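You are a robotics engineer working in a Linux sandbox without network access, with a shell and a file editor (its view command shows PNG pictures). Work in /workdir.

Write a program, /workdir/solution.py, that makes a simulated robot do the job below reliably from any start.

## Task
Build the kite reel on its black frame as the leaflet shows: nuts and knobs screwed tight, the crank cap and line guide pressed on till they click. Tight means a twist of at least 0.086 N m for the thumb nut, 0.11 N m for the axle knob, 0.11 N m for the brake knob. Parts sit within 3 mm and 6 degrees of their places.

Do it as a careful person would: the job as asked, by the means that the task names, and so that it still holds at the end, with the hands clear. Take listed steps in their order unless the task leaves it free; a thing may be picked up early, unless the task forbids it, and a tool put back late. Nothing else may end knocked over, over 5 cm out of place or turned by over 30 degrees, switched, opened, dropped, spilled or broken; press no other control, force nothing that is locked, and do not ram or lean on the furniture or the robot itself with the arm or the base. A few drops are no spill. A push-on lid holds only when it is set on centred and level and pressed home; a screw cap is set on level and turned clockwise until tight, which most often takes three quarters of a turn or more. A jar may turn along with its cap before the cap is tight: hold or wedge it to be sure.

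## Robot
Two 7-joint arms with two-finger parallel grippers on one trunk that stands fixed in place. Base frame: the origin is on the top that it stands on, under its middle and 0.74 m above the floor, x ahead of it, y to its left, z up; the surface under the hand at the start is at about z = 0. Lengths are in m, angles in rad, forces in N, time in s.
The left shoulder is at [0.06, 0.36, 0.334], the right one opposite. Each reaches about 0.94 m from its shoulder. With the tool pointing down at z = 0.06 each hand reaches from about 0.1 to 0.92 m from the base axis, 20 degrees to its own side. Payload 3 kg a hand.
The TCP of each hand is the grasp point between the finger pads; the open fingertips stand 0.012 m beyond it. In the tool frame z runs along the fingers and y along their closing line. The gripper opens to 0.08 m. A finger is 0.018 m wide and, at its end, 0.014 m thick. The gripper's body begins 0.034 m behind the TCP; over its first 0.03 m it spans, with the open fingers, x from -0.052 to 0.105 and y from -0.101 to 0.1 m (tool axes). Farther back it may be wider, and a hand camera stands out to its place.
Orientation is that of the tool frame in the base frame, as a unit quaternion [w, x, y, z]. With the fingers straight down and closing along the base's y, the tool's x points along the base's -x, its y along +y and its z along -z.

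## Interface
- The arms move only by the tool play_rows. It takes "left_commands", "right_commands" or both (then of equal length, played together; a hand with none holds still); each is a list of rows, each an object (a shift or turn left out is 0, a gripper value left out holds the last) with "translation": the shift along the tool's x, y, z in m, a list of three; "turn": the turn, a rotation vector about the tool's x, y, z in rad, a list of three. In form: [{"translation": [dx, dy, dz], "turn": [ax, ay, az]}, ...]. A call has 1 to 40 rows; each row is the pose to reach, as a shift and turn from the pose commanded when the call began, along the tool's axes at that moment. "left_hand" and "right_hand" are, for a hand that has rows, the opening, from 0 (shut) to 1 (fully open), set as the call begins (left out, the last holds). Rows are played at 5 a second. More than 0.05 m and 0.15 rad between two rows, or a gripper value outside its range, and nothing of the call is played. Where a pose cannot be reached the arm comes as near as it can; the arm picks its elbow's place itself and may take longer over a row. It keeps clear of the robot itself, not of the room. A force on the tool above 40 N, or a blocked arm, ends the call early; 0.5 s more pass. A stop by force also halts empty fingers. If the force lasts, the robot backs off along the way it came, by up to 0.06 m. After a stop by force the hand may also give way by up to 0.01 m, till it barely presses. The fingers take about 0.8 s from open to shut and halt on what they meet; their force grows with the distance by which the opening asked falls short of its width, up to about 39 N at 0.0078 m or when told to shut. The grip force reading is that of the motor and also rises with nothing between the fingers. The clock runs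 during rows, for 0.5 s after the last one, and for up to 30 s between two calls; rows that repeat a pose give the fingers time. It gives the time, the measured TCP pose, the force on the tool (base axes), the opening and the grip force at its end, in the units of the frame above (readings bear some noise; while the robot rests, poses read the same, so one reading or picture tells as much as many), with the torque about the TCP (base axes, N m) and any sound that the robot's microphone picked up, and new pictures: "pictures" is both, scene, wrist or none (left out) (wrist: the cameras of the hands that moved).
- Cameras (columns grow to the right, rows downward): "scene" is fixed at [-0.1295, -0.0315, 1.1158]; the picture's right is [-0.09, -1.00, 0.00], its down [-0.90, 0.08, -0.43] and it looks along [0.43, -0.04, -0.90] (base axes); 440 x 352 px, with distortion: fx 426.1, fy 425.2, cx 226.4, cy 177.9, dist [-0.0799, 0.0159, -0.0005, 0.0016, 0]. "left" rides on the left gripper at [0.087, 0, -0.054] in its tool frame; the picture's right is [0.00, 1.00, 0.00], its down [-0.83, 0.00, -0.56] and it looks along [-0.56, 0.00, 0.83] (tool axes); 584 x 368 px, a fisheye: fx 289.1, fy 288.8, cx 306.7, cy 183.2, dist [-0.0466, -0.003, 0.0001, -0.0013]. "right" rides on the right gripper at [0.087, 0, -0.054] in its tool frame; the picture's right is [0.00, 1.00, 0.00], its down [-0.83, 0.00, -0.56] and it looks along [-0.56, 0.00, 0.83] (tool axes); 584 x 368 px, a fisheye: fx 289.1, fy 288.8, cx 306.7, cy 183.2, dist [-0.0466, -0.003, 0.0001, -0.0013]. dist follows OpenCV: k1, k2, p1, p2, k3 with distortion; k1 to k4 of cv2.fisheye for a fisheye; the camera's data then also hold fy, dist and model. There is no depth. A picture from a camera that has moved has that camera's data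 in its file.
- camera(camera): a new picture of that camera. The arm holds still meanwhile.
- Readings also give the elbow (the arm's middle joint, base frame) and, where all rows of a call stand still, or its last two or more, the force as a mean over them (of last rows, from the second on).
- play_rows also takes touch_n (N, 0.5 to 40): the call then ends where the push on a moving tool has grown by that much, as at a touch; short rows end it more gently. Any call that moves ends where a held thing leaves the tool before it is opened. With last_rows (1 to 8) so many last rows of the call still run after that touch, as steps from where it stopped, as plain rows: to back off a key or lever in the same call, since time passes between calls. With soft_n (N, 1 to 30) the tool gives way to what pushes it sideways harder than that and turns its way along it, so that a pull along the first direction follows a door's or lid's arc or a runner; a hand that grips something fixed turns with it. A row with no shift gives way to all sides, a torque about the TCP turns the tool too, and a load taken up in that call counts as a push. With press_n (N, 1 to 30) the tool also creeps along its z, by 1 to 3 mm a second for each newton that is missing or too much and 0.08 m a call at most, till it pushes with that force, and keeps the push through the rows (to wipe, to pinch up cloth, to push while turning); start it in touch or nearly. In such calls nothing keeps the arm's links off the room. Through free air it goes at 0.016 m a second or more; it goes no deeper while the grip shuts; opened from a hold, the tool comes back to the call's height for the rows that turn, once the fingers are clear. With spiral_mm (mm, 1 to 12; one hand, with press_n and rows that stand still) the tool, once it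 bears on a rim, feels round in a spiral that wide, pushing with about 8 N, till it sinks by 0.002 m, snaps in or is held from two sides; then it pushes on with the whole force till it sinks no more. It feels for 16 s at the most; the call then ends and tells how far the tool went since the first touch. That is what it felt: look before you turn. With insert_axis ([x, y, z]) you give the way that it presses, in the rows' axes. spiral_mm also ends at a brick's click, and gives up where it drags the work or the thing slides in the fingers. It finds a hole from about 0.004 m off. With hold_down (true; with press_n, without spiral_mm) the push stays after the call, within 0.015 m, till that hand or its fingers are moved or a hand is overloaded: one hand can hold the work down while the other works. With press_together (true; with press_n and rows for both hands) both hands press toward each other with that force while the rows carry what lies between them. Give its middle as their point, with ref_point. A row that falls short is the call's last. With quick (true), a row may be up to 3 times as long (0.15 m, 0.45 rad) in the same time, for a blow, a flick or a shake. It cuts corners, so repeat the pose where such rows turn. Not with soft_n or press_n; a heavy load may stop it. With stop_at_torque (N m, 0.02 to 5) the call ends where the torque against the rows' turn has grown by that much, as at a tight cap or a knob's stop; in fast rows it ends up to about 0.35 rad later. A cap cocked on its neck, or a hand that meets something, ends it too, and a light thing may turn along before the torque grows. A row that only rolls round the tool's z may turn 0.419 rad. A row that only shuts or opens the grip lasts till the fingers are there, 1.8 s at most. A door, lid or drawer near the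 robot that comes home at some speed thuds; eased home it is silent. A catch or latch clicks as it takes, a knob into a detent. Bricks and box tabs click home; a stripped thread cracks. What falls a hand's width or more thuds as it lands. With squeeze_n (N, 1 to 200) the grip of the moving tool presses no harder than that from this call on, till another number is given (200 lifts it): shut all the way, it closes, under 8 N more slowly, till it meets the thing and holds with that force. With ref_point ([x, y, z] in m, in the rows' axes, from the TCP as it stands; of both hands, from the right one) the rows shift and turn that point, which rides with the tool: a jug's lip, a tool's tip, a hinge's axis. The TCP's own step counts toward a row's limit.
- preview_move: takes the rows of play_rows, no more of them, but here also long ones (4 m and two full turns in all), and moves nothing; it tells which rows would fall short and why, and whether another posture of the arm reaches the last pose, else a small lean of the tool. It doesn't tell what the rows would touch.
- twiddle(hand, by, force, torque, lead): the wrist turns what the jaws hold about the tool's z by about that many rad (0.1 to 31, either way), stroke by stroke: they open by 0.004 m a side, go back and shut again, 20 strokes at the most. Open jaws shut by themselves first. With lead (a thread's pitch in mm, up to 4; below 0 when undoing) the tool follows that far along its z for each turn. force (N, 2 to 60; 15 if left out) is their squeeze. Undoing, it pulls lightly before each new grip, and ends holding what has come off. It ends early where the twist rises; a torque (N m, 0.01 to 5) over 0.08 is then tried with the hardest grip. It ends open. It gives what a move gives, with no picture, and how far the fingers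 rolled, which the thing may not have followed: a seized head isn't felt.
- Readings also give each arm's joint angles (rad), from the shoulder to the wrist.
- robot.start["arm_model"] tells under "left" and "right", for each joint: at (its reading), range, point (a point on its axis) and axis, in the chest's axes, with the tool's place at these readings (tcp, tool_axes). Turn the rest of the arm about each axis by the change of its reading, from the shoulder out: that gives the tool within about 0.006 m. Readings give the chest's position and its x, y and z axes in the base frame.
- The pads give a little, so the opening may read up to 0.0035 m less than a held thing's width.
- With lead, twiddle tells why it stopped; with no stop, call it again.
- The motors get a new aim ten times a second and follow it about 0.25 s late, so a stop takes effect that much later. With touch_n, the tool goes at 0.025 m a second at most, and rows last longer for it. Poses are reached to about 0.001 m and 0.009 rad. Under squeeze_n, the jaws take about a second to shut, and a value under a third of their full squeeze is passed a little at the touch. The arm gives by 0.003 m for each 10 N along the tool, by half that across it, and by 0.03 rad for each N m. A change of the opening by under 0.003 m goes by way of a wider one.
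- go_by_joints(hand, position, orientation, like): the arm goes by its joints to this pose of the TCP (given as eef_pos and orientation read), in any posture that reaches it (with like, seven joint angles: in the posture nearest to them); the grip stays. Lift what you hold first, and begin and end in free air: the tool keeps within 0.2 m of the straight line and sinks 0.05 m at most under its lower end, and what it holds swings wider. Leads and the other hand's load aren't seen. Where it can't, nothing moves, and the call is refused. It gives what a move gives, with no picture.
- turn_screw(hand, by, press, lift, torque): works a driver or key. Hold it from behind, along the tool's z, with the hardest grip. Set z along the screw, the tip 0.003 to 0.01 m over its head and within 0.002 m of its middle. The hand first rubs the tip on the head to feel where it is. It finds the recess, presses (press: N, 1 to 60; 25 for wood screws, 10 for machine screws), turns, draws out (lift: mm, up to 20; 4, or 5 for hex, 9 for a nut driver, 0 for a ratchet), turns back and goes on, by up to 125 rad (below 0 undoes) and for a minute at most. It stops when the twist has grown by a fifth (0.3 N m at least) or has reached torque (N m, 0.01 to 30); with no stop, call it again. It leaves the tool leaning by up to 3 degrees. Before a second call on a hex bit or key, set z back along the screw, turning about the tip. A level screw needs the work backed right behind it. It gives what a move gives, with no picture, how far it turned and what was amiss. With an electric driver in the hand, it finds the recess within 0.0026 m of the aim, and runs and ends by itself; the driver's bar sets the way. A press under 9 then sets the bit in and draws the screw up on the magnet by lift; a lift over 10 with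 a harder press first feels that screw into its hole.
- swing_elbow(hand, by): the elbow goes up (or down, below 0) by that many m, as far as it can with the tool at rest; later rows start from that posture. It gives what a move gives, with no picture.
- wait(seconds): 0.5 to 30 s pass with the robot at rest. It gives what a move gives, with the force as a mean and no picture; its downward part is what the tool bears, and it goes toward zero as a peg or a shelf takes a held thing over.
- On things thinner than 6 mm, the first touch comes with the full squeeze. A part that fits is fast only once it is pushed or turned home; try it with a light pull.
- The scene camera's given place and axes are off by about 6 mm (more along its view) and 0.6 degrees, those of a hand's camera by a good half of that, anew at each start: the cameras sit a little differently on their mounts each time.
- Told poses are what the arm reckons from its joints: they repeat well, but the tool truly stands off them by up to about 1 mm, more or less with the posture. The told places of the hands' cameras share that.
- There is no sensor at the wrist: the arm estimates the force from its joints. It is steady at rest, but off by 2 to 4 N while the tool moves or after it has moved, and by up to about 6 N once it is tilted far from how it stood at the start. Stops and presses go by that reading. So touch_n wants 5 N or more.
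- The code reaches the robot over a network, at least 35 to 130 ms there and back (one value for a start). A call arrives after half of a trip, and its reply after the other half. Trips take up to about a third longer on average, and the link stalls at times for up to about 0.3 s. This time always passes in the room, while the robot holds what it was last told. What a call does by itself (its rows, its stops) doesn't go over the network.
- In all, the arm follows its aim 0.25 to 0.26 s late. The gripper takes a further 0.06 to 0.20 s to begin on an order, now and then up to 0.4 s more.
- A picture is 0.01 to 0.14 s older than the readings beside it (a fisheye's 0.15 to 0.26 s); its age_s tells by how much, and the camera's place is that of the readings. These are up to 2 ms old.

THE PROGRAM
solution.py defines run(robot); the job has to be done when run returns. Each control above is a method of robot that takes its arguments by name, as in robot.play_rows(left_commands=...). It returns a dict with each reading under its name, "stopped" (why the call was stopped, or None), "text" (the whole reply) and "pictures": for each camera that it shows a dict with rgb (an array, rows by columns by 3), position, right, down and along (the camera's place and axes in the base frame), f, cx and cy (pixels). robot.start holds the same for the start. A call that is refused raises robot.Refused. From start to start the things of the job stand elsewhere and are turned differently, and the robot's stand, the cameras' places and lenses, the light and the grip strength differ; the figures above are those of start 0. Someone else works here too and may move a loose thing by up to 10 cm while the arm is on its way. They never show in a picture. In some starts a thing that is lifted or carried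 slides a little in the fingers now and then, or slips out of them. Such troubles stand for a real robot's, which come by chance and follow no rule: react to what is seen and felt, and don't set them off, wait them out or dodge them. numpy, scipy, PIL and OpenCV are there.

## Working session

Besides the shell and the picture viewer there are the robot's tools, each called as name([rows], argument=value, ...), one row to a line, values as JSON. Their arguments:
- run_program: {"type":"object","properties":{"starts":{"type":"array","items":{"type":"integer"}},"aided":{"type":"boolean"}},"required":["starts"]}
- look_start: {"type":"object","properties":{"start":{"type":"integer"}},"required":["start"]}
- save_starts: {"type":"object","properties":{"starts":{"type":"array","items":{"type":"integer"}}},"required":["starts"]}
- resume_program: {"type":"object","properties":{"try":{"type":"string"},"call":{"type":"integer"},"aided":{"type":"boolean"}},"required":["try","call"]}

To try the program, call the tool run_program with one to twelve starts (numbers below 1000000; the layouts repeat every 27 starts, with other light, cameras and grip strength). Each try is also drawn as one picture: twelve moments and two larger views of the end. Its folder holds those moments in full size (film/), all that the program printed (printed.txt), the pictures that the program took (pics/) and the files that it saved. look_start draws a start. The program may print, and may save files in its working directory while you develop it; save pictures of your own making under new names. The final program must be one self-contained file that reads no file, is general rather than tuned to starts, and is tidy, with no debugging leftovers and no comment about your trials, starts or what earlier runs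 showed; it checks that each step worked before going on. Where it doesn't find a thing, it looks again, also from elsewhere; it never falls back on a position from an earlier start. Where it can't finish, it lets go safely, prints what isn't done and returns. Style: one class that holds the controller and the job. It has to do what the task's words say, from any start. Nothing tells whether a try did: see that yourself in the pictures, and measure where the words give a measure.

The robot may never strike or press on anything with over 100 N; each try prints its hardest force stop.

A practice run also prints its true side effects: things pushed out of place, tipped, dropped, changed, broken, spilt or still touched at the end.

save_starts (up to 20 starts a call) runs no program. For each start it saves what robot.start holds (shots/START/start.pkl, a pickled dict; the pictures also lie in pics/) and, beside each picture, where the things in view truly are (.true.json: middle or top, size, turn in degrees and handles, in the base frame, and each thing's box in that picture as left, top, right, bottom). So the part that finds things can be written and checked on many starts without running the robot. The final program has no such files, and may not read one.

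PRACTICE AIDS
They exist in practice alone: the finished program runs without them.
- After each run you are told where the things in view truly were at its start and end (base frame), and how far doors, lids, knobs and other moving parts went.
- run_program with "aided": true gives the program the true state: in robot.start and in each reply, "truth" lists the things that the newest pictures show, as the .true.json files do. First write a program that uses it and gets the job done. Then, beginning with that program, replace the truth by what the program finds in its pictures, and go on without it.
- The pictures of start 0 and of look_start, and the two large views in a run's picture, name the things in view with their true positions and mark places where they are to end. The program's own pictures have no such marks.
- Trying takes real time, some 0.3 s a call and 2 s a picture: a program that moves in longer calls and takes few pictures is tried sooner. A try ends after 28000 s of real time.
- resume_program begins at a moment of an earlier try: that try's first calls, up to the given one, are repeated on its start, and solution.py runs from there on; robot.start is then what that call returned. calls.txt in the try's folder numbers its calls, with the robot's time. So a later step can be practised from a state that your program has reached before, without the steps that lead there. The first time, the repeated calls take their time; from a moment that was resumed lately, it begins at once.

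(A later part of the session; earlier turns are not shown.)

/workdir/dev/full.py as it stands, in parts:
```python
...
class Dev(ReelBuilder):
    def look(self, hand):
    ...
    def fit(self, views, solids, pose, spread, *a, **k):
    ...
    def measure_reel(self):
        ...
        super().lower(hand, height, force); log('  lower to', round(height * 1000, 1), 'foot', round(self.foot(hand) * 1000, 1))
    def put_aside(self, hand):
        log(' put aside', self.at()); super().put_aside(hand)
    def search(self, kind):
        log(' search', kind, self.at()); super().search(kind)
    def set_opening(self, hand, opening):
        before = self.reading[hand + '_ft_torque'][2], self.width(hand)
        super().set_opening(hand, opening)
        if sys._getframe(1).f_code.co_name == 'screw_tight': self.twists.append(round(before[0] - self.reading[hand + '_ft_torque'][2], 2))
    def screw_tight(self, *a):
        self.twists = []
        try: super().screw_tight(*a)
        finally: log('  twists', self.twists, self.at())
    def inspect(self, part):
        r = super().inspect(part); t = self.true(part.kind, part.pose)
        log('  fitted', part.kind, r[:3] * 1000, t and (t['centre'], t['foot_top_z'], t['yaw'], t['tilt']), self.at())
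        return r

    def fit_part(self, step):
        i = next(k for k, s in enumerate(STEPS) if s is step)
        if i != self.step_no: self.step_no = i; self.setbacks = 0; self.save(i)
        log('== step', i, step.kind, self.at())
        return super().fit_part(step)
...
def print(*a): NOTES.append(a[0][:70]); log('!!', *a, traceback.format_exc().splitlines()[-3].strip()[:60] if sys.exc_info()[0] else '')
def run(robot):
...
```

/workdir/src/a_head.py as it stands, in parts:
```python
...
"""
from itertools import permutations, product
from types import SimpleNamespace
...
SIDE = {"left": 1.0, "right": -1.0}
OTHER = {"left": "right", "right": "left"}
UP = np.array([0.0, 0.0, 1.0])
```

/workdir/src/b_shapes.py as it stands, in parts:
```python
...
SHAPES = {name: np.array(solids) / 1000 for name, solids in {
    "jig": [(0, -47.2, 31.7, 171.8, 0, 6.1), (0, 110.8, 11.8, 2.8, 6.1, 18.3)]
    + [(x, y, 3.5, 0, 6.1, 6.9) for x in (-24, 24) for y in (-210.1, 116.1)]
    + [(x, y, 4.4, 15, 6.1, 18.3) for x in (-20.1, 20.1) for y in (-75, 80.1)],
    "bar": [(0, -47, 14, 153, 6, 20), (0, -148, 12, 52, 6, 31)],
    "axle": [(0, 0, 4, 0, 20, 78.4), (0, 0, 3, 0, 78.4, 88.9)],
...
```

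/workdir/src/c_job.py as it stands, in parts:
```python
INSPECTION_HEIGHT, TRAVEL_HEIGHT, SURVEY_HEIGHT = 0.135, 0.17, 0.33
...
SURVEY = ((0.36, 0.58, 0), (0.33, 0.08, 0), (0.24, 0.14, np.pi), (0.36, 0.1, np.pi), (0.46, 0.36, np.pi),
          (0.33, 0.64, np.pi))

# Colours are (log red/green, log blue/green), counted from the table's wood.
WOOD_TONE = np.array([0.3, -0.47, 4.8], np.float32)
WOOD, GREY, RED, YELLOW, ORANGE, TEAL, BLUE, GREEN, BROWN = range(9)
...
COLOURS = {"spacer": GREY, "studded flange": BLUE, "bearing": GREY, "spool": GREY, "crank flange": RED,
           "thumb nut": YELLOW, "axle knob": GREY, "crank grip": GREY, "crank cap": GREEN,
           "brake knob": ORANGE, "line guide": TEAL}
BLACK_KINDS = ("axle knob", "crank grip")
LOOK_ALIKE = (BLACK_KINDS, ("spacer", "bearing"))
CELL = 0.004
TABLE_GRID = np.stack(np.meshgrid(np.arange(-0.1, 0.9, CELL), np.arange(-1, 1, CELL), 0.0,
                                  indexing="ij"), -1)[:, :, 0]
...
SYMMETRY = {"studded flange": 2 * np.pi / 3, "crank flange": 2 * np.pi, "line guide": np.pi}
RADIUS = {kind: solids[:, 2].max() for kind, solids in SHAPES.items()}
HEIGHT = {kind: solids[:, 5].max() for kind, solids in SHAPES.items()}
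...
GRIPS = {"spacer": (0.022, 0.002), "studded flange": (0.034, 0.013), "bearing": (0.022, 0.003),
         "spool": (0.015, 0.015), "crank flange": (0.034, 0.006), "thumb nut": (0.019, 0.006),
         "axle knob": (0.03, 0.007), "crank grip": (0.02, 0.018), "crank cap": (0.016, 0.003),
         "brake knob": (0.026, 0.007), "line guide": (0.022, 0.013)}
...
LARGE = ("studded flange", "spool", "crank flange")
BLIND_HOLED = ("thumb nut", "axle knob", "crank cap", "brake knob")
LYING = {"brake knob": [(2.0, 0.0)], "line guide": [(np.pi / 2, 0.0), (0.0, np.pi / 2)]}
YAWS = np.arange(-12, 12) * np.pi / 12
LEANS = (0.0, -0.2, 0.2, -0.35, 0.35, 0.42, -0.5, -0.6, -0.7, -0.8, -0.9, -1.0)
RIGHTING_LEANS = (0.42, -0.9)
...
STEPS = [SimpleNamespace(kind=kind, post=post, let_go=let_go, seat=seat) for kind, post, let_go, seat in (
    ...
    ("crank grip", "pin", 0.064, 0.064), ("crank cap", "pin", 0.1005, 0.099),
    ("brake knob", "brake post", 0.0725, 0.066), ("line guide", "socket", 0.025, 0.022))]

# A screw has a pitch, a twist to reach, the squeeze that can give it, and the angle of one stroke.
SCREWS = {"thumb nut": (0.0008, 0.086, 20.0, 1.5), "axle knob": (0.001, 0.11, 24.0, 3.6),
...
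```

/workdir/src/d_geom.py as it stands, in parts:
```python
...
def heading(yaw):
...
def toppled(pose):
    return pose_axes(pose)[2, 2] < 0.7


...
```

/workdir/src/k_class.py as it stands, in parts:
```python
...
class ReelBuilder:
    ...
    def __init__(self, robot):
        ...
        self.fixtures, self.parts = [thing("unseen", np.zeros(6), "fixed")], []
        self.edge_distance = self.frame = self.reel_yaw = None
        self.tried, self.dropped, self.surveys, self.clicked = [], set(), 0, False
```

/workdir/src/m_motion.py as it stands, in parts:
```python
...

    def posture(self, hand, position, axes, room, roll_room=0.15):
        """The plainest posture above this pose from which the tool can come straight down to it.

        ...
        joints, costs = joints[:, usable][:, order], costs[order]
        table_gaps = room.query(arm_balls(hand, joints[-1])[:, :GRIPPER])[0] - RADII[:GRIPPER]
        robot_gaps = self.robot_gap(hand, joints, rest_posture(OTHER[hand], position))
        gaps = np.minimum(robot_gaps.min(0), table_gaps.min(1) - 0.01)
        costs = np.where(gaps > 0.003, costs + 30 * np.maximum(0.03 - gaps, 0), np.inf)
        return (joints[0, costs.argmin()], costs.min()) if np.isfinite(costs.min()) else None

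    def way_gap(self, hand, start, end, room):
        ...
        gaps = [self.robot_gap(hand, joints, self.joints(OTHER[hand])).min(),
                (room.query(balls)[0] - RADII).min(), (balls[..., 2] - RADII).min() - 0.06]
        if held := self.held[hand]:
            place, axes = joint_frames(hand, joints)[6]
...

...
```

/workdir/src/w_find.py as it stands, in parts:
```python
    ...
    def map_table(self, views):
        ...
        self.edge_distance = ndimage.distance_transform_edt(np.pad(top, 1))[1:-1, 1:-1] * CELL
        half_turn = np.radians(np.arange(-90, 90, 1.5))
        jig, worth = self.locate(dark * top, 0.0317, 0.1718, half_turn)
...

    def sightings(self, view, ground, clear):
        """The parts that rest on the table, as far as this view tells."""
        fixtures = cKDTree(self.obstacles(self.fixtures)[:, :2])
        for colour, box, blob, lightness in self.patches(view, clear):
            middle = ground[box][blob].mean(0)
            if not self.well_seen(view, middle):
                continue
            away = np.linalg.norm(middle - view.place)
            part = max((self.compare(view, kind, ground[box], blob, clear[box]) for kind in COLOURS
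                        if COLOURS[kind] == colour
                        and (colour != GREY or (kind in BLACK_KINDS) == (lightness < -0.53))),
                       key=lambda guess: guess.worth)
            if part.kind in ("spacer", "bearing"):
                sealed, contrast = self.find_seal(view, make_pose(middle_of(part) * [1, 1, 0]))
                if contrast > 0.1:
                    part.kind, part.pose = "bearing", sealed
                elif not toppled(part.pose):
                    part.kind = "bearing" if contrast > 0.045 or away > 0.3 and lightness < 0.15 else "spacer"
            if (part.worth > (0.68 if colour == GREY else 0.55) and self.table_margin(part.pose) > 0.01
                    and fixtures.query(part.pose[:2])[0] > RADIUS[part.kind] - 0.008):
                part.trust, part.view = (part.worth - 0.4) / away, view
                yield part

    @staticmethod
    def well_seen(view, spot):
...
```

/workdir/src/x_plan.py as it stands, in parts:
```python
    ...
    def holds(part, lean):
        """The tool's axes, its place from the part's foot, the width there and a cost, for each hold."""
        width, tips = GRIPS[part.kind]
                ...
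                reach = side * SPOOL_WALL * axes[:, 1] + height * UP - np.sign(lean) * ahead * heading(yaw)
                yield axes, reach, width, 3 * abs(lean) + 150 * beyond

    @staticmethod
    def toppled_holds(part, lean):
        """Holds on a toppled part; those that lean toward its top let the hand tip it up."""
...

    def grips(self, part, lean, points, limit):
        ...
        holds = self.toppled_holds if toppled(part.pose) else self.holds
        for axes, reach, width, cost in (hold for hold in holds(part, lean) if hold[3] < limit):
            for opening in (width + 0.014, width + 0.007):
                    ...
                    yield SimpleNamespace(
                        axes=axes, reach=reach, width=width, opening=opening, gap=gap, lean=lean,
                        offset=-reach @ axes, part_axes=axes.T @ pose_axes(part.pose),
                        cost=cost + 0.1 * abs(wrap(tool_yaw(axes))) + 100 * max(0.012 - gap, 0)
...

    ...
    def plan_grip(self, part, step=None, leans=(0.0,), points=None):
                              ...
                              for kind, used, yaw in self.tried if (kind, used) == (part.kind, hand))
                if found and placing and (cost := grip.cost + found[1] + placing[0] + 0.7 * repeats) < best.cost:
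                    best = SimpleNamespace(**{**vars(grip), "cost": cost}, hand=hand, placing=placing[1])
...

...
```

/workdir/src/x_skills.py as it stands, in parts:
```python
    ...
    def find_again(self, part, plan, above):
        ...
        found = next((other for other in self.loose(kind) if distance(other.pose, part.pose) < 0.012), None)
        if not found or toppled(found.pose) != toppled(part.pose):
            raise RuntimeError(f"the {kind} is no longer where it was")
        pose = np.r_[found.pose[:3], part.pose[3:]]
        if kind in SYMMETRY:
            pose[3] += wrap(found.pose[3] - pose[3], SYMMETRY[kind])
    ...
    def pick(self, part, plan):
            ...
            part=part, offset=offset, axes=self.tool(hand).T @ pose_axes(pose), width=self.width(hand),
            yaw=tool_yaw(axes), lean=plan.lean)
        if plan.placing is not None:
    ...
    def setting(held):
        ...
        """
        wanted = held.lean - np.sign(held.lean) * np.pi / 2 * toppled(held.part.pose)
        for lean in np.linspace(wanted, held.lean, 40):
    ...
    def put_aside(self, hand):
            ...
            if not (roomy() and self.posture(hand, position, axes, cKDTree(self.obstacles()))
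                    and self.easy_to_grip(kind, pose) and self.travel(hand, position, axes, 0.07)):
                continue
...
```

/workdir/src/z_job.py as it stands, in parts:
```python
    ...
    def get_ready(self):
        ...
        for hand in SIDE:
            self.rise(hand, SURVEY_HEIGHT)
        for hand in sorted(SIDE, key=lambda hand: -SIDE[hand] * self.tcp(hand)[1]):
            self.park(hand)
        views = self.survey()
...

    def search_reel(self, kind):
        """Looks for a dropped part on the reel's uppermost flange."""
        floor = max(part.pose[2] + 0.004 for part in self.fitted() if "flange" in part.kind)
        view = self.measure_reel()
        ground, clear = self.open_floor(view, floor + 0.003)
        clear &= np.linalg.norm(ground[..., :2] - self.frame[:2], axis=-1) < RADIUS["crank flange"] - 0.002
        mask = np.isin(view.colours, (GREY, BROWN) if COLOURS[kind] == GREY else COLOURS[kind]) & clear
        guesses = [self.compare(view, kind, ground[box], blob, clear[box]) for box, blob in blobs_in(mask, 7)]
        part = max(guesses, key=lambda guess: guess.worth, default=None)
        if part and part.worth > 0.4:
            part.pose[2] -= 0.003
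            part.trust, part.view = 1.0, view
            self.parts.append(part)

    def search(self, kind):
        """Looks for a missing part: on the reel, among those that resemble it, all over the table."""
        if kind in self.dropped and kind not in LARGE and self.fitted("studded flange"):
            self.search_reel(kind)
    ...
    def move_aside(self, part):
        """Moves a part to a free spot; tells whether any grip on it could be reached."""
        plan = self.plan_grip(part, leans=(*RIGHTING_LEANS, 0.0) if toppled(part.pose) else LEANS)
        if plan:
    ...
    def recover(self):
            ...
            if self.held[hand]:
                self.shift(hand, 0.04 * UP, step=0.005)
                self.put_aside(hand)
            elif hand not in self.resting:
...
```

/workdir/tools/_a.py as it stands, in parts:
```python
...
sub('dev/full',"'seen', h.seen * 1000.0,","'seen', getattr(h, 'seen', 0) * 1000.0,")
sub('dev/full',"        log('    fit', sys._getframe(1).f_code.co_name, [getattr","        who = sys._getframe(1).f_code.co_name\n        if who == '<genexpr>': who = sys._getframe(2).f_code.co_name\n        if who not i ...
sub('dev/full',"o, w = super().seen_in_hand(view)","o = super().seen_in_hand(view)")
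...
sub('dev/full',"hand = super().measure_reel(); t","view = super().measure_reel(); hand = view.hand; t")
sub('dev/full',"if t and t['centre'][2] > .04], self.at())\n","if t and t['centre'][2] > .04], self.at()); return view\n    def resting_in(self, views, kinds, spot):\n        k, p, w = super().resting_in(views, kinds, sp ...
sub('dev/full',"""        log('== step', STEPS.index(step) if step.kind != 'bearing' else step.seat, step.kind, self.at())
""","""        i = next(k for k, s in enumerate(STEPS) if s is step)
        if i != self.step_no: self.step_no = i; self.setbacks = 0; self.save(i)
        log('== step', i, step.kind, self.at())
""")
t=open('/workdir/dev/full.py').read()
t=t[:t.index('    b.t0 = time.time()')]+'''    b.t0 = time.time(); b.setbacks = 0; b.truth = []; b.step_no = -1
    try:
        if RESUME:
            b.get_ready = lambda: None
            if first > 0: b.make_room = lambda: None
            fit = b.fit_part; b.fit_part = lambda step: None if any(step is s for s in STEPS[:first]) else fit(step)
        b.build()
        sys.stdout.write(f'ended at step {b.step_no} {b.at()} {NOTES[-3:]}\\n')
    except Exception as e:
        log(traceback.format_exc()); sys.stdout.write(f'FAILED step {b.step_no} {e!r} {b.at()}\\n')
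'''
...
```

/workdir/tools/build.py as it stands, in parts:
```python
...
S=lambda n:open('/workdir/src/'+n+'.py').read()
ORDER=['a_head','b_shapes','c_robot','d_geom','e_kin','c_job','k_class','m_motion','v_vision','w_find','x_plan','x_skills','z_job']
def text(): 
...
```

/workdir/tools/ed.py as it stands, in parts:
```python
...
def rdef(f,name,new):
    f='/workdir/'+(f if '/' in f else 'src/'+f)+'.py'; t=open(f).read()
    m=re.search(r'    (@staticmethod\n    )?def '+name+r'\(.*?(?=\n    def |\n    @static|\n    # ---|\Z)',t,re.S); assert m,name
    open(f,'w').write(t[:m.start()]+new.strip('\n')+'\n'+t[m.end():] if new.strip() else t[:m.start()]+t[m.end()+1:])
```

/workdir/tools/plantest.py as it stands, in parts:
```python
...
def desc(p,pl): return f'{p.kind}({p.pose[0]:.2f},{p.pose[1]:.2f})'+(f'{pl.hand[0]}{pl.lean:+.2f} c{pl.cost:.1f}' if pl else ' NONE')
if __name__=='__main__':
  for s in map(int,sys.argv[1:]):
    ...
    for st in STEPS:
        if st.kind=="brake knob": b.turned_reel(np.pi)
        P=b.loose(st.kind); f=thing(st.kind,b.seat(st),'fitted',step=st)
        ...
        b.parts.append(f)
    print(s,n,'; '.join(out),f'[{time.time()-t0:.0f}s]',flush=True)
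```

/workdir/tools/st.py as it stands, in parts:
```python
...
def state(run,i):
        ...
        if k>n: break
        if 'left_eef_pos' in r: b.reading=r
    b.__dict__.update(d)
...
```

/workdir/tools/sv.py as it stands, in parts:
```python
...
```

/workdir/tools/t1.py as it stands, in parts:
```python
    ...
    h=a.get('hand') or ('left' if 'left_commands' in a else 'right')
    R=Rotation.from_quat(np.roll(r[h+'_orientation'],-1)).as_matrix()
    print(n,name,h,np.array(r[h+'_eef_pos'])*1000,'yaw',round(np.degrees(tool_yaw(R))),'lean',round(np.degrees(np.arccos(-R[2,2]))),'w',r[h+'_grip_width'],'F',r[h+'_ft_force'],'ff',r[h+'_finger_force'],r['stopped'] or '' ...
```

```bash
cd /workdir/tools; cat > e1.py <<'E'
from ed import *
sub('a_head','from itertools import permutations, product','from itertools import chain, islice, permutations, product')
sub('c_job','''          (0.33, 0.64, np.pi))
''','''          (0.33, 0.64, np.pi))
OUTLOOKS = ((0.0, 0.07), (0.0, 0.11), (0.05, 0.09), (0.0, 0.16), (0.1, 0.11), (0.08, 0.16))
LEAST_ROOM_AHEAD = 0.63
''')
sub('k_class','''        self.edge_distance = self.frame = self.reel_yaw = None
''','''        self.edge_distance = self.frame = self.reel_yaw = None
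        self.wall = LEAST_ROOM_AHEAD
''')
sub('m_motion','''    def posture(self, hand''','''    def wall_gap(self, balls):
        return self.wall - (balls[..., 0] + RADII).max(-1)

    def posture(self, hand''')
sub('m_motion','''        table_gaps = room.query(arm_balls(hand, joints[-1])[:, :GRIPPER])[0] - RADII[:GRIPPER]
        robot_gaps = self.robot_gap(hand, joints, rest_posture(OTHER[hand], position))
        gaps = np.minimum(robot_gaps.min(0), table_gaps.min(1) - 0.01)
''','''        balls = arm_balls(hand, joints[-1])
        table_gaps = room.query(balls[:, :GRIPPER])[0] - RADII[:GRIPPER]
        robot_gaps = self.robot_gap(hand, joints, rest_posture(OTHER[hand], position))
        gaps = np.min([robot_gaps.min(0), table_gaps.min(1) - 0.01, self.wall_gap(balls)], axis=0)
''')
sub('m_motion','''                (room.query(balls)[0] - RADII).min(), (balls[..., 2] - RADII).min() - 0.06]
''','''                (room.query(balls)[0] - RADII).min(), (balls[..., 2] - RADII).min() - 0.06,
                self.wall_gap(balls).min()]
''')
sub('w_find','''        half_turn = np.radians''','''        self.wall = TABLE_GRID[top > 0][:, 0].max() + 0.01
        half_turn = np.radians''')
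sub('z_job','''            self.rise(hand, SURVEY_HEIGHT)
''','''            self.rise(hand, SURVEY_HEIGHT)
            self.shift(hand, min(0.0, LEAST_ROOM_AHEAD - 0.14 - self.tcp(hand)[0]) * heading(0.0))
''')
# kinds that may still lie about
rdef('w_find','sightings','''
    def sightings(self, view, ground, clear):
        """The parts that rest on the table, as far as this view tells."""
        fixtures = cKDTree(self.obstacles(self.fixtures)[:, :2])
        for colour, box, blob, lightness in self.patches(view, clear):
            middle = ground[box][blob].mean(0)
            kinds = [kind for kind in self.at_large(COLOURS) if COLOURS[kind] == colour
                     and (colour != GREY or (kind in BLACK_KINDS) == (lightness < -0.53))]
            if not (kinds and self.well_seen(view, middle)):
                continue
            away = np.linalg.norm(middle - view.place)
            part = max((self.compare(view, kind, ground[box], blob, clear[box]) for kind in kinds),
                       key=lambda guess: guess.worth)
            if part.kind in RINGS and "bearing" in kinds:
                sealed, contrast = self.find_seal(view, make_pose(middle_of(part) * [1, 1, 0]))
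                if contrast > 0.1:
                    part.kind, part.pose = "bearing", sealed
                elif "spacer" in kinds and not toppled(part.pose):
                    part.kind = "bearing" if contrast > 0.045 or away > 0.3 and lightness < 0.15 else "spacer"
            if (part.worth > (0.68 if colour == GREY else 0.55) and self.table_margin(part.pose) > 0.01
                    and fixtures.query(part.pose[:2])[0] > RADIUS[part.kind] - 0.008):
                part.trust, part.view = (part.worth - 0.4) / away, view
                yield part
''')
sub('c_job','''BLACK_KINDS = ("axle knob", "crank grip")
LOOK_ALIKE = (BLACK_KINDS, ("spacer", "bearing"))
''','''BLACK_KINDS, RINGS = ("axle knob", "crank grip"), ("spacer", "bearing")
''')
rdef('w_find','missing','''
    def at_large(self, kinds):
        """Those of these kinds of which a part is neither fitted nor held."""
        return [kind for kind in kinds if COUNT[kind] > sum(
            part.kind == kind and part.state != "loose" for part in self.parts)]

    def missing(self, kind):
        return COUNT[kind] > sum(part.kind == kind for part in self.parts)
''')
sub('c_job','''# A screw has a pitch''','''COUNT = {kind: sum(step.kind == kind for step in STEPS) for kind in COLOURS}

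# A screw has a pitch''')
sub('c_job','''("line guide", "socket", 0.025, 0.022))]

COUNT''','''("line guide", "socket", 0.025, 0.022))]
COUNT''')
rdef('w_find','resting_in','''
    def resting_in(self, views, kinds, spot):
        """The kind and pose of the part that rests near this spot, and how well they fit the views."""
        fits = []
        for kind, angles in ((kind, angles) for kind in kinds for angles in self.attitudes(kind)):
            solids, rest = SHAPES[kind], resting_pose(kind, spot, angles)
            pose = self.best_pose(views[0], solids, pose_grid(rest, 0.005, 0.001))[0]
            pose = self.fit(views, solids, pose, [0.003, 0.003, 0.001, 0.2, 0, 0])[0]
            score = worth = np.mean([self.fit([view], solids, pose, [0.001, 0.001, 0, 0, 0, 0], reach=2.0)[1]
                                     for view in views])
            if kind in BLIND_HOLED:
                score += 0.6 * self.hole_score(views, kind, pose)
            elif kind == "bearing" and not toppled(pose):
                score += 0.3 * np.sign(max(self.find_seal(view, rest)[1] for view in views) - 0.1)
            fits.append((score, kind, np.r_[pose[:2], rest[2], pose[3:]], worth))
        return max(fits, key=lambda found: found[0])[1:]
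''')
rdef('x_skills','examine','''
    def outlooks(self, spot):
        """Views of this spot from close by, each from another side."""
        for hand in sorted(SIDE, key=lambda hand: -SIDE[hand] * spot[1]):
            for yaw in np.array([0, 2, -2, 1, -1, 3]) * np.pi / 3:
                axes, points = tool_axes(yaw), self.obstacles()
                places = (spot + height * UP - back * heading(yaw) for back, height in OUTLOOKS)
                if any(self.hand_gap(place, axes, FULL_OPENING, points) > 0.015
                       and self.travel(hand, place, axes) for place in places):
                    self.set_opening(hand, FULL_OPENING)
                    view = self.look(hand)
                    self.update_parts(view)
                    yield view

    def examine(self, part):
        """Looks at a part that may have fallen from three sides, to tell what it is and how it rests."""
        kinds = self.at_large(next((kinds for kinds in (BLACK_KINDS, RINGS) if part.kind in kinds), [part.kind]))
        self.dropped.update(kinds)
        middle, floor = middle_of(part), floor_of(part)
        views = (view for view in self.outlooks(np.r_[middle[:2], floor]) if not any(
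            self.covers(view, middle[None], item)[0] for item in self.fixtures + self.fitted()))
        views = list(islice(views, 3))
        for found in self.loose():
            if distance(middle_of(found), middle) < 0.02 and found.trust < np.inf and found.kind in kinds:
                worth = 0.0
                if views:
                    spot = np.r_[middle_of(found)[:2], floor]
                    found.kind, found.pose, worth = self.resting_in(views, kinds, spot)
                    found.trust, found.view = np.inf, views[0]
                    if found.kind in LARGE:
                        self.find_yaw(views[0], found)
                if worth < 0.25:
                    self.forget(found)
''')
rdef('z_job','search_reel','''
    def search_reel(self, kind):
        """Looks for a dropped part on the reel's uppermost flange."""
        floor = max(part.pose[2] + 0.004 for part in self.fitted() if "flange" in part.kind)
        for view in chain([self.measure_reel()], islice(self.outlooks(np.r_[self.frame[:2], floor + 0.02]), 1, 3)):
            ground, clear = self.open_floor(view, floor + 0.003)
            clear &= np.linalg.norm(ground[..., :2] - self.frame[:2], axis=-1) < RADIUS["crank flange"] - 0.002
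            mask = np.isin(view.colours, (GREY, BROWN) if COLOURS[kind] == GREY else COLOURS[kind]) & clear
            guesses = [self.compare(view, kind, ground[box], blob, clear[box]) for box, blob in blobs_in(mask, 7)]
            part = max(guesses, key=lambda guess: guess.worth, default=None)
            if part and part.worth > 0.4:
                part.pose[2] -= 0.003
                part.trust, part.view = 1.0, view
                self.parts.append(part)
            if not self.missing(kind):
                return
''')
rdef('z_job','search','''
    def search(self, kind):
        """Looks for a missing part: on the reel, among those that resemble it, all over the table."""
        for attempt in range(4):
            if kind in self.dropped and kind not in LARGE and self.fitted("studded flange"):
                self.search_reel(kind)
            for part in self.loose():
                if (self.missing(kind) and COLOURS[part.kind] == COLOURS[kind] and part.kind != kind
                        and part.kind not in LARGE and (attempt or part.trust < 2)):
                    part.trust = 0.0
                    next(self.outlooks(np.r_[part.pose[:2], floor_of(part)]), None)
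            if self.missing(kind) and self.surveys < 16:
                for view in self.survey():
                    self.update_parts(view)
            if not self.missing(kind):
                return
            self.dropped.add(kind)
        raise LookupError(f"a {kind} is nowhere to be found")
''')
# holds
sub('x_plan','''        """The tool's axes, its place from the part's foot, the width there and a cost, for each hold."""''',
'''        """Each hold's tool axes, place from the part's foot, width, cost, and the turn that tips it up."""''')
sub('x_plan','yield axes, reach, width, 3 * abs(lean) + 150 * beyond','yield axes, reach, width, 3 * abs(lean) + 150 * beyond, 0.0')
rdef('x_plan','toppled_holds','''
    @staticmethod
    def toppled_holds(part, lean):
        """Holds on a toppled part; some that lean toward its top let the hand tip it up."""
        own, length = pose_axes(part.pose), HEIGHT[part.kind]
        along, across = np.arctan2(own[1, 2], own[0, 2]), GRIPS[part.kind][0] / (1 + abs(own[2, 0]))
        tipping = -np.sign(lean) * np.pi / 2 * (lean in RIGHTING_LEANS)
        if own[2, 2] < -0.7:
            ways = [(yaw, 2 * RADIUS[part.kind], 0.37, tipping) for yaw in part.pose[3] + np.pi / 2
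                    + (np.array([0, np.pi]) if part.kind == "line guide" else YAWS)]
        else:
            ways = [(along + k * np.pi / 2, length if k % 2 else across, 0.5, 0.0) for k in range(4)]
            ways += [(along + np.pi * (lean > 0), across, 0.63, tipping)] if tipping else []
        for yaw, width, share, tipping in ways:
            axes, waist = tool_axes(yaw, lean), share * length * own[:, 2]
            lack = hand_depth(axes) - waist[2] - part_depth(part.kind, own)
            if tipping:
                yield axes, waist - axes[:, 2] * max(0.004, (lack + 0.0015) / np.cos(lean)), width, 0.0, tipping
            else:
                yield axes, waist + max(0.004, lack + 0.003) * UP, width, 2.5 + 3 * abs(lean), 0.0
''')
sub('x_plan','for axes, reach, width, cost in (hold for hold in holds(part, lean) if hold[3] < limit):','for axes, reach, width, cost, tipping in (hold for hold in holds(part, lean) if hold[3] < limit):')
sub('x_plan','''gap=gap, lean=lean,
                        offset=''','''gap=gap, lean=lean,
                        tipping=tipping, offset=''')
sub('x_plan','+ 0.7 * repeats) < best.cost','+ repeats) < best.cost')
rdef('x_plan','easy_to_grip','''
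    def easy_to_grip(self, kind, pose, step):
        """Whether a part at this pose could be taken for the step, or tipped up, even beside the reel."""
        part, points = thing(kind, pose, "loose"), self.obstacles(self.fixtures + self.parts + self.whole_reel())
        if toppled(pose):
            plan = self.plan_grip(part, None, (*RIGHTING_LEANS, 0.0), points)
            return bool(plan and plan.gap > 0.005 and (plan.tipping or not step))
        plan = self.plan_grip(part, step, points=points)
        return bool(plan and plan.gap > 0.005)
''')
sub('z_job','leans=(*RIGHTING_LEANS, 0.0) if toppled(part.pose) else LEANS)','leans=RIGHTING_LEANS * toppled(part.pose) + LEANS)')
sub('d_geom','return pose_axes(pose)[2, 2] < 0.7','return bool(pose_axes(pose)[2, 2] < 0.7)')
sub('x_skills','yaw=tool_yaw(axes), lean=plan.lean)','yaw=tool_yaw(axes), lean=plan.lean, tipping=plan.tipping)')
sub('x_skills','wanted = held.lean - np.sign(held.lean) * np.pi / 2 * toppled(held.part.pose)','wanted = held.lean + held.tipping')
rdef('x_skills','put_aside','''
    def set_down_ways(self, hand, lean, height):
        """The tool's poses for setting the held part down where it is easy to take, with the part's own."""
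        held, easy = self.held[hand], {}
        kind, tilts = held.part.kind, held.part.pose[4:] * (lean == held.lean)
        step = [step for step in STEPS if step.kind == kind][len(self.fitted(kind))]
        spots = self.free_spots(kind, self.tcp(hand) * [1, 1, 0])
        yaws = sorted(YAWS[::2], key=lambda yaw: abs(wrap(yaw - tool_yaw(self.tool(hand)))))
        for step, spot, yaw in product((step, None), spots, yaws):
            axes = tool_axes(yaw, lean)
            position = np.r_[(spot - axes @ held.offset)[:2], height]
            pose = resting_pose(kind, spot, np.r_[held.part.pose[3] + yaw - held.yaw, tilts])
            key = bool(step), *spot, yaw * (kind in SYMMETRY or toppled(pose))
            if (easy.get(key, True) and self.has_room(held, position, axes, pose)
                    and self.posture(hand, position, axes, cKDTree(self.obstacles()))):
                easy[key] = key in easy or self.easy_to_grip(kind, pose, step)
                if easy[key]:
                    yield position, axes, pose

    def has_room(self, held, position, axes, pose):
        points = self.obstacles()
        return (np.linalg.norm(points[:, :2] - pose[:2], axis=1).min() > RADIUS[held.part.kind] + 0.025
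                and self.hand_gap(position, axes, held.width + 0.02, points) > 0.01)

    def put_aside(self, hand):
        """Sets the held part down on a free spot of the table."""
        held = self.held[hand]
        part, (lean, height, sink) = held.part, self.setting(held)
        self.rise(hand, TRAVEL_HEIGHT)
        for position, axes, pose in self.set_down_ways(hand, lean, height):
            if not self.travel(hand, position, axes, 0.07):
                continue
            self.update_parts(self.look(hand))
            if self.has_room(held, position, axes, pose) and self.move(hand, position + 0.015 * UP):
                self.move(hand, position - sink * UP, step=0.003, rest=2, touch_n=6)
                if toppled(part.pose):
                    self.dropped.add(part.kind)
                part.trust = 0.0
                self.let_go(hand, pose, "loose")
                self.shift(hand, 0.05 * UP, step=0.01)
                self.update_parts(self.look(hand))
                return
        raise RuntimeError(f"there is no room to set the {part.kind} down")
''')
sub('z_job','''                self.shift(hand, 0.04 * UP, step=0.005)
''','''                self.dropped.add(self.held[hand].part.kind)
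                self.shift(hand, 0.04 * UP, step=0.005)
''')
sub('x_skills','''        if not found or toppled(found.pose) != toppled(part.pose):
''','''        if not found or toppled(found.pose) != toppled(part.pose):
            if kind in TALL:
                self.dropped.add(kind)
''')
sub('c_job','''BLIND_HOLED =''','''TALL = ("crank grip", "line guide")
BLIND_HOLED =''')
E
python3 e1.py && python3 -c "import off" && cat lay.py | head -40
```

```text
# offline world from the true layouts
from off import *
TR={s:T for s,T in pickle.load(open('/workdir/dev/truths.pkl','rb')).values()}
NAMES = {'reel spacer': 'spacer', 'line spool': 'spool', 'ball bearing': 'bearing'}
def world(start,cls=None):
    st=pickle.load(open(f'/workdir/shots/{start}/start.pkl','rb')); st={k:v for k,v in st.items() if k!='pictures'}
    b=(cls or ReelBuilder)(SimpleNamespace(start=st,Refused=KeyError)); th=lambda k,p,s='loose':SimpleNamespace(kind=k,pose=p,state=s)
    for t in TR[start]:
        k = NAMES.get(t['name'], t['name']); c = np.array(t['centre']) * [1, 1, 0]
        if k == 'reel frame':
            b.A = c + [0, .047, 0]
            b.fixtures += [th(n, make_pose(b.A), 'fixed') for n in ('jig', 'bar', 'axle', 'brake post', 'socket')] + [th('stand', make_pose(b.A + [-.1, .106, 0]), 'fixed')]
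        elif k == 'leaflet': b.fixtures.append(th(k, make_pose(c - [.097, 0, 0], np.radians(t['yaw'] + 90)), 'fixed'))
        elif k in SHAPES: b.parts.append(th(k, make_pose(c, np.radians(t['yaw']) + (np.pi / 2 if k == 'line guide' else -np.pi/2))))
    return b
```

```bash
cd /workdir/tools; cat > e2.py <<'E'
from ed import *
sub('x_skills','''        step = [step for step in STEPS if step.kind == kind][len(self.fitted(kind))]
''','''        to_do = [step for step in STEPS if step.kind == kind][len(self.fitted(kind)):]
''')
sub('x_skills','product((step, None), spots, yaws)','product(to_do[:1] + [None], spots, yaws)')
sub('x_skills','''        kinds = self.at_large(next((kinds for kinds in (BLACK_KINDS, RINGS) if part.kind in kinds), [part.kind]))
        self.dropped.update(kinds)
        middle, floor = middle_of(part), floor_of(part)
''','''        alike = next((kinds for kinds in (BLACK_KINDS, RINGS) if part.kind in kinds), [part.kind])
        kinds, middle, floor = self.at_large(alike), middle_of(part), floor_of(part)
        self.dropped.update(kinds)
''')
sub('x_skills','found.trust < np.inf and found.kind in kinds:','found.trust < np.inf and found.kind in alike:')
sub('x_skills','                if views:\n','                if views and kinds:\n')
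E
python3 e2.py; cat > geo.py <<'E'
# geometric dry run of the planning on the true layouts
from plantest import *
TR[10]=[t for t in TR[10] if t['name']!='reel frame']+[dict(name='reel frame',centre=[0.285,-0.157,0.048],yaw=-90)]
class Geo(ReelBuilder):
    def pick(self,part,plan):
        self.notes.append(desc(part,plan)+('T' if plan.tipping else ''))
        self.tried.append((part.kind,plan.hand,tool_yaw(plan.axes))); part.state='held'
        self.reading=dict(self.reading,**{plan.hand+'_eef_pos':np.r_[(part.pose[:3]+plan.reach)[:2],.17],plan.hand+'_orientation':np.roll(Rotation.from_matrix(plan.axes).as_quat(),1)})
        self.held[plan.hand]=SimpleNamespace(part=part,offset=plan.offset,axes=plan.part_axes,width=plan.width,yaw=tool_yaw(plan.axes),lean=plan.lean,tipping=plan.tipping)
    def put_aside(self,hand):
        held=self.held[hand]; lean,height,sink=self.setting(held)
        for position,axes,pose in self.set_down_ways(hand,lean,height):
            held.part.pose,held.part.state,self.held[hand]=pose,'loose',None; self.notes.append(f'->({pose[0]:.2f},{pose[1]:.2f})'); return
        raise RuntimeError('no room')
    def search(self,kind): raise LookupError('missing '+kind)
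    def examine(self,part): part.trust=np.inf
def make(s):
    b=prep(s); b.__class__=Geo; b.notes=[]; b.wall=b.A[0]+.445
    for p in b.parts: p.trust=np.inf
    return b
def dry(b,event=None):
    b.make_room()
    for i,st in enumerate(STEPS):
        b.tried=[]
        if st.kind=="brake knob": b.turned_reel(np.pi)
        if event: event(b,i)
        if b.loose(st.kind):
            b.dropped={k for k in b.dropped if not b.missing(k)}
            plan,p=b.choose(st); b.forget(p)
            if plan.cost>4: b.notes.append('dear '+desc(p,plan))
        else:
            b.notes.append('(no '+st.kind+')')
            if not any(b.placing(h,st,np.array([0,0.05*(st.kind=='spool'),GRIPS[st.kind][1]+.012]),tool_axes(np.pi/2).T) for h in SIDE): b.notes.append('NO PLACING')
        b.parts.append(thing(st.kind,b.seat(st),'fitted',step=st))
if __name__=='__main__':
  for s in map(int,sys.argv[1:]):
    b=make(s); t0=time.time()
    try: dry(b)
    except (RuntimeError,LookupError) as e: b.notes.append(f'FAIL {e}')
    print(s,b.A[:2],' '.join(b.notes),f'[{time.time()-t0:.0f}s]',flush=True)
E
export OMP_NUM_THREADS=1; (python3 geo.py $(seq 0 2 26) > ../view/g0.txt 2>&1 &  python3 geo.py $(seq 1 2 26) > ../view/g1.txt 2>&1; wait); cat ../view/g0.txt ../view/g1.txt | cut -c1-520
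```

```text
Still running in the background as job /tmp/bash_jobs.1000/ebe4a3faf1db (pid 7987).
```

```bash
cd /workdir; cat view/g0.txt view/g1.txt | cut -c1-520
```

```text
0 [ 0.34 -0.06] bearing(0.50,-0.06)r+0.00 c0.0 ->(0.46,0.02) crank grip(0.24,-0.06)l+0.00 c0.3 ->(0.18,-0.04) line guide(0.23,-0.11)l+0.00 c0.1 ->(0.20,-0.12) [26s]
2 [ 0.34 -0.16] bearing(0.27,-0.19)l+0.00 c0.0 ->(0.20,-0.14) crank cap(0.26,-0.12)l+0.00 c1.2 ->(0.20,0.04) crank cap(0.26,-0.13)l+0.00 c1.1 ->(0.42,0.00) crank flange(0.34,-0.45)l+0.42 c1.8 ->(0.34,0.12) dear brake knob(0.31,-0.61)r+0.00 c4.3 line guide(0.08,-0.06)l-0.80 c4.2 ->(0.18,-0.16) [45s]
4 [ 0.34 -0.06] crank grip(0.24,-0.06)l+0.00 c0.1 ->(0.42,0.04) crank flange(0.32,-0.40)l+0.20 c0.9 ->(0.36,-0.40) dear line guide(0.22,0.31)r+0.00 c6.0 [24s]
6 [ 0.34 -0.06] thumb nut(0.25,-0.09)l+0.00 c0.1 ->(0.18,-0.04) brake knob(0.39,-0.09)l+0.00 c0.2 ->(0.44,-0.16) bearing(0.13,0.24)r+0.20 c1.5 ->(0.22,0.16) bearing(0.03,-0.25)l+0.35 c2.6 ->(0.24,-0.18) line guide(0.18,-0.12)l-0.20 c1.3 ->(0.18,-0.12) [39s]
8 [0.34 0.14] thumb nut(0.29,0.12)r+0.00 c1.3 ->(0.20,0.12) studded flange(0.34,0.40)r+0.20 c2.4 ->(0.36,0.38) thumb nut(0.12,-0.24)l+0.20 c1.5 ->(0.20,-0.10) [32s]
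10 [ 0.28 -0.11] thumb nut(0.10,-0.05)l+0.35 c2.4 ->(0.40,-0.02) thumb nut(0.38,-0.10)r+0.00 c0.1 ->(0.40,-0.26) crank flange(0.32,-0.43)l+0.20 c0.9 ->(0.40,-0.40) bearing(0.17,-0.56)r-0.60 c2.7 ->(0.36,-0.40) dear bearing(0.36,-0.40)r+0.00 c5.1 axle knob(0.18,-0.30)l+0.35 c2.6 ->(0.40,-0.26) brake knob(0.44,-0.67)r+0.00 c0.0 ->(0.40,-0.34) [95s]
12 [0.34 0.04] thumb nut(0.28,0.00)l+0.00 c0.3 ->(0.22,-0.06) thumb nut(0.28,-0.05)r+0.00 c1.2 ->(0.44,-0.06) brake knob(0.41,0.03)l+0.00 c0.1 ->(0.38,0.26) crank cap(0.23,0.05)r+0.00 c0.4 ->(0.18,0.08) line guide(0.24,0.00)l+0.00 c0.1 ->(0.22,0.00) spool(0.22,0.52)l-0.50 c2.5 ->(0.34,0.42) [54s]
14 [0.28 0.19] bearing(0.21,0.11)r+0.00 c1.2 ->(0.18,0.08) crank grip(0.20,0.15)r+0.00 c0.0 ->(0.18,0.00) crank cap(0.36,0.29)r+0.00 c0.4 ->(0.32,0.36) studded flange(0.21,0.49)l-0.50 c6.0 ->(0.48,-0.18) crank flange(0.14,-0.21)l+0.00 c0.7 ->(0.46,-0.18) axle knob(0.30,-0.20)l+0.00 c0.1 ->(0.34,-0.20) [102s]
16 [0.28 0.09] bearing(0.19,0.03)r+0.00 c0.2 ->(0.38,-0.04) spacer(0.18,0.50)l-0.90 c4.2 ->(0.44,0.44) [27s]
18 [ 0.23 -0.01] bearing(0.13,-0.07)l+0.00 c0.6 ->(0.36,0.14) bearing(0.17,-0.09)l+0.00 c2.0 ->(0.34,-0.22) crank grip(0.18,-0.01)l+0.00 c0.4 ->(0.34,0.06) crank cap(0.14,0.03)r+0.00 c0.9 ->(0.18,0.16) spacer(0.07,0.24)r+0.35 c2.9 ->(0.42,0.30) spool(0.22,0.43)r-0.50 c2.7 ->(0.34,0.32) thumb nut(0.05,-0.24)l+0.35 c2.0 ->(0.30,-0.30) (no axle knob) line guide(0.03,0.15)r-0.35 c3.1 ->(0.24,0.20) [87s]
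20 [ 0.34 -0.16] bearing(0.42,-0.22)l+0.00 c0.0 ->(0.44,-0.26) axle knob(0.27,-0.17)l+0.00 c0.2 ->(0.20,-0.14) bearing(0.10,0.02)r+0.42 c3.1 ->(0.18,0.04) (no thumb nut) crank cap(0.16,0.26)r+0.20 c1.9 ->(0.20,0.16) line guide(0.11,0.21)r+0.00 c1.0 ->(0.20,0.06) [56s]
22 [0.34 0.14] bearing(0.45,0.15)r+0.00 c0.1 ->(0.42,0.04) dear studded flange(0.38,0.38)l+0.00 c4.2 bearing(0.06,0.51)l-0.90 c3.6 ->(0.30,0.36) [26s]
24 [ 0.34 -0.06] thumb nut(0.43,-0.15)l+0.00 c0.1 ->(0.48,-0.30) [21s]
1 [ 0.34 -0.06] line guide(0.44,-0.06)r+0.00 c0.1 ->(0.44,-0.16) thumb nut(0.08,-0.23)l+0.35 c1.5 ->(0.18,-0.16) axle knob(0.19,-0.41)l+0.42 c2.8 ->(0.22,-0.18) [37s]
3 [ 0.34 -0.06] line guide(0.24,-0.13)l+0.20 c1.1 ->(0.22,-0.16) brake knob(0.29,-0.49)r-0.35 c2.0 ->(0.30,-0.38) [25s]
5 [0.34 0.24] crank grip(0.41,0.21)r+0.00 c0.1 ->(0.42,0.16) thumb nut(0.46,0.25)r+0.00 c0.1 ->(0.44,0.34) crank cap(0.41,0.27)r+0.00 c0.1 ->(0.48,0.18) spacer(0.23,0.52)l-0.50 c2.5 ->(0.26,0.58) dear spacer(0.26,0.58)l+0.00 c7.8 dear studded flange(0.36,0.45)l+0.00 c6.9 line guide(0.39,0.60)l+0.00 c0.1 ->(0.38,0.54) line guide(0.38,0.54)l+0.00 c1.5 ->(0.38,0.54) line guide(0.38,0.54)l+0.00 c2.7 ->(0.38,0.54) line guide(0.38,0.54)l+0.00 c3.8 ->(0.38,0.54) FAIL the line guide stays out of reach [303s]
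7 [ 0.34 -0.11] bearing(0.26,-0.15)l+0.00 c0.0 ->(0.18,-0.16) thumb nut(0.40,-0.17)l+0.00 c0.1 ->(0.44,-0.22) line guide(0.46,-0.05)l+0.00 c0.0 ->(0.44,0.02) thumb nut(0.17,-0.28)l+0.20 c1.8 ->(0.18,-0.16) [35s]
9 [0.34 0.14] line guide(0.41,0.11)r+0.00 c1.5 ->(0.42,0.04) studded flange(0.19,0.53)l-0.50 c5.6 ->(0.38,0.40) dear studded flange(0.38,0.40)l+0.00 c4.9 crank cap(0.24,0.39)r-0.50 c2.5 ->(0.30,0.36) [32s]
11 [ 0.34 -0.06] line guide(0.41,-0.03)l+0.00 c0.4 ->(0.44,0.04) bearing(0.20,-0.44)l-0.50 c3.2 ->(0.22,-0.18) thumb nut(0.06,-0.24)l+0.20 c1.7 ->(0.18,-0.16) axle knob(0.28,-0.43)l+0.20 c1.1 ->(0.30,-0.38) crank cap(0.07,0.21)r+0.20 c2.4 ->(0.18,0.14) brake knob(0.22,-0.50)r-0.60 c2.8 ->(0.30,-0.38) [50s]
13 [ 0.34 -0.16] line guide(0.44,-0.09)l-0.35 c2.0 ->(0.24,0.04) brake knob(0.12,-0.46)r-1.00 c4.0 ->(0.36,-0.48) dear brake knob(0.36,-0.48)r+0.00 c7.0 [35s]
15 [0.34 0.04] line guide(0.41,-0.03)l+0.00 c0.3 ->(0.22,-0.06) [20s]
17 [0.34 0.04] bearing(0.42,-0.04)l+0.00 c0.1 ->(0.48,-0.16) bearing(0.41,0.00)r+0.00 c0.0 ->(0.20,0.00) line guide(0.45,-0.08)l+0.00 c0.1 ->(0.44,-0.06) crank cap(0.24,0.07)r+0.00 c0.2 ->(0.18,0.08) spool(0.23,0.46)l-0.70 c3.0 ->(0.34,0.30) dear axle knob(0.21,-0.35)l+0.00 c4.2 [46s]
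```

```bash
cd /workdir/tools; sleep 100; tail -n 1 ../view/g0.txt | cut -c1-520; tail -n 4 ../view/g1.txt | cut -c1-520; export OMP_NUM_THREADS=1; cat > t2.py <<'E'
from geo import *
import cProfile,pstats
b=make(16); cProfile.run('dry(b)','/tmp/p'); pstats.Stats('/tmp/p').sort_stats('cumtime').print_stats(16)
b=make(5); b.parts=[p for p in b.parts if p.kind=='line guide']; st=STEPS[-1]; b.turned_reel(np.pi); b.parts+=[thing(s.kind,b.seat(s),'fitted',step=s) for s in STEPS[:-1]]
room=cKDTree(b.obstacles())
for h in SIDE: print(h,[(lambda f:f and round(f[1],1))(b.posture(h,np.r_[b.seat(st)[:2],.05],tool_axes(y),room)) for y in YAWS[::6]])
print(b.placing_yaws(st,np.zeros(3),tool_axes(np.pi/2).T),b.placing_yaws(st,np.zeros(3),tool_axes(-np.pi/2).T),b.placing_yaws(st,np.zeros(3),tool_axes(0).T))
print(np.array(b.free_spots('line guide',np.array([.39,.6,0])))[:,:2].round(2).tolist())
E
python3 t2.py | grep -v "^$" | cut -c1-700
```

```text
26 [0.34 0.24] bearing(0.27,0.40)r-0.35 c2.7 ->(0.22,0.10) crank grip(0.40,0.22)r+0.00 c0.1 ->(0.44,0.04) thumb nut(0.41,0.17)r+0.00 c0.3 ->(0.42,0.12) dear studded flange(0.41,0.48)l+0.00 c4.7 bearing(0.20,0.48)l-0.70 c3.1 ->(0.36,0.46) dear bearing(0.36,0.46)l+0.00 c7.2 crank cap(0.11,0.67)l-0.20 c1.6 ->(0.44,0.34) [78s]
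17 [0.34 0.04] bearing(0.42,-0.04)l+0.00 c0.1 ->(0.48,-0.16) bearing(0.41,0.00)r+0.00 c0.0 ->(0.20,0.00) line guide(0.45,-0.08)l+0.00 c0.1 ->(0.44,-0.06) crank cap(0.24,0.07)r+0.00 c0.2 ->(0.18,0.08) spool(0.23,0.46)l-0.70 c3.0 ->(0.34,0.30) dear axle knob(0.21,-0.35)l+0.00 c4.2 [46s]
19 [ 0.34 -0.01] bearing(0.43,0.07)r+0.00 c0.0 ->(0.20,0.00) thumb nut(0.27,-0.03)l+0.00 c0.2 ->(0.24,-0.14) thumb nut(0.43,-0.11)l+0.00 c2.0 ->(0.50,-0.28) thumb nut(0.19,-0.52)r-0.60 c2.8 ->(0.30,-0.32) crank cap(0.10,0.03)r+0.42 c3.3 ->(0.18,0.00) [76s]
21 [0.34 0.04] crank grip(0.25,0.04)r+0.00 c0.1 ->(0.18,0.02) axle knob(0.28,-0.04)r+0.00 c1.2 ->(0.22,-0.06) bearing(0.19,-0.32)l+0.20 c1.7 ->(0.18,-0.16) brake knob(0.30,-0.46)l+0.35 c1.5 ->(0.32,-0.28) [34s]
23 [0.34 0.14] dear spacer(0.33,0.48)l+0.00 c4.1 crank grip(0.23,0.48)l-0.60 c2.8 ->(0.30,0.36) crank cap(0.23,0.42)l-0.70 c3.1 ->(0.30,0.36) line guide(0.27,-0.03)r+0.00 c0.3 ->(0.22,-0.02) [35s]
Thu Dec 24 03:07:38 2026    /tmp/p
         2096242 function calls (2095943 primitive calls) in 31.977 seconds
   Ordered by: cumulative time
   List reduced from 232 to 16 due to restriction <16>
   ncalls  tottime  percall  cumtime  percall filename:lineno(function)
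        1    0.000    0.000   31.977   31.977 {built-in method builtins.exec}
        1    0.000    0.000   31.977   31.977 <string>:1(<module>)
        1    0.001    0.001   31.977   31.977 /workdir/tools/geo.py:21(dry)
       31    0.178    0.006   31.265    1.009 sol:1129(plan_grip)
       14    0.002    0.000   27.363    1.955 sol:1734(choose)
     1866    9.590    0.005   24.168    0.013 sol:535(posture)
        2    0.001    0.000   12.015    6.008 sol:1702(move_aside)
1973/1700    0.008    0.000    9.613    0.006 {built-in method builtins.any}
        1    0.000    0.000    9.603    9.603 sol:1710(bring_out)
        2    0.000    0.000    9.603    4.802 sol:1714(<genexpr>)
     7464    3.117    0.000    7.858    0.001 sol:321(postures)
       62    0.207    0.003    7.418    0.120 sol:1113(placing)
     1842    2.236    0.001    6.474    0.004 sol:506(hand_gap)
       55    0.007    0.000    6.254    0.114 {built-in method builtins.sorted}
      905    0.065    0.000    6.245    0.007 sol:1082(grips)
    46804    5.927    0.000    5.927    0.000 {method 'reduce' of 'numpy.ufunc' objects}
left [None, None, None, None]
right [np.float64(0.3), np.float64(0.9), np.float64(0.3), np.float64(0.3)]
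[np.float64(-1.5707963267948966)] [np.float64(-1.5707963267948966)] []
[[0.38, 0.5], [0.36, 0.46], [0.4, 0.46], [0.34, 0.5], [0.32, 0.46], [0.42, 0.5], [0.32, 0.54], [0.3, 0.5], [0.42, 0.42], [0.28, 0.46], [0.28, 0.54], [0.3, 0.58], [0.26, 0.5], [0.44, 0.38], [0.48, 0.56], [0.44, 0.34], [0.44, 0.46], [0.3, 0.62], [0.24, 0.54], [0.48, 0.6], [0.26, 0.58], [0.44, 0.54], [0.38, 0.42], [0.32, 0.66], [0.34, 0.42], [0.52, 0.58], [0.26, 0.62], [0.36, 0.54], [0.48, 0.64], [0.22, 0.58], [0.3, 0.42], [0.44, 0.68], [0.28, 0.66], [0.52, 0.62], [0.36, 0.68], [0.4, 0.54], [0.4, 0.7], [0.22, 0.62], [0.18, 0.56], [0.46, 0.3]]
```

```bash
cd /workdir/tools; export OMP_NUM_THREADS=1; cat > t2.py <<'E'
from geo import *
b=make(0); room=cKDTree([[9,9,9]]); b.wall=2
for ang in (-0.9,0,0.9):
  print(ang,[(r,(lambda c:(round(min(c),1),len(c)) if c else None)([f[1] for y in YAWS[::2] if (f:=b.posture('left',np.r_[SHOULDER[:2]+r*heading(ang)[:2],.018],tool_axes(y),room))])) for r in (.24,.27,.3,.33,.36,.4,.7,.74,.77,.8,.83)])
E
python3 t2.py | sed 's/np.float64//g'
```

```text
-0.9 [(0.24, None), (0.27, None), (0.3, ((3.3), 12)), (0.33, ((2.0), 12)), (0.36, ((0.5), 12)), (0.4, ((0.0), 12)), (0.7, ((0.0), 12)), (0.74, ((0.0), 12)), (0.77, ((0.0), 12)), (0.8, None), (0.83, None)]
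0 [(0.24, None), (0.27, None), (0.3, ((3.3), 11)), (0.33, ((2.0), 12)), (0.36, ((0.5), 12)), (0.4, ((0.0), 12)), (0.7, ((0.0), 12)), (0.74, ((0.0), 12)), (0.77, ((0.0), 12)), (0.8, None), (0.83, None)]
0.9 [(0.24, None), (0.27, None), (0.3, ((3.3), 12)), (0.33, ((2.0), 12)), (0.36, ((0.5), 12)), (0.4, ((0.0), 12)), (0.7, ((0.0), 12)), (0.74, ((0.0), 12)), (0.77, ((0.0), 12)), (0.8, None), (0.83, None)]
```

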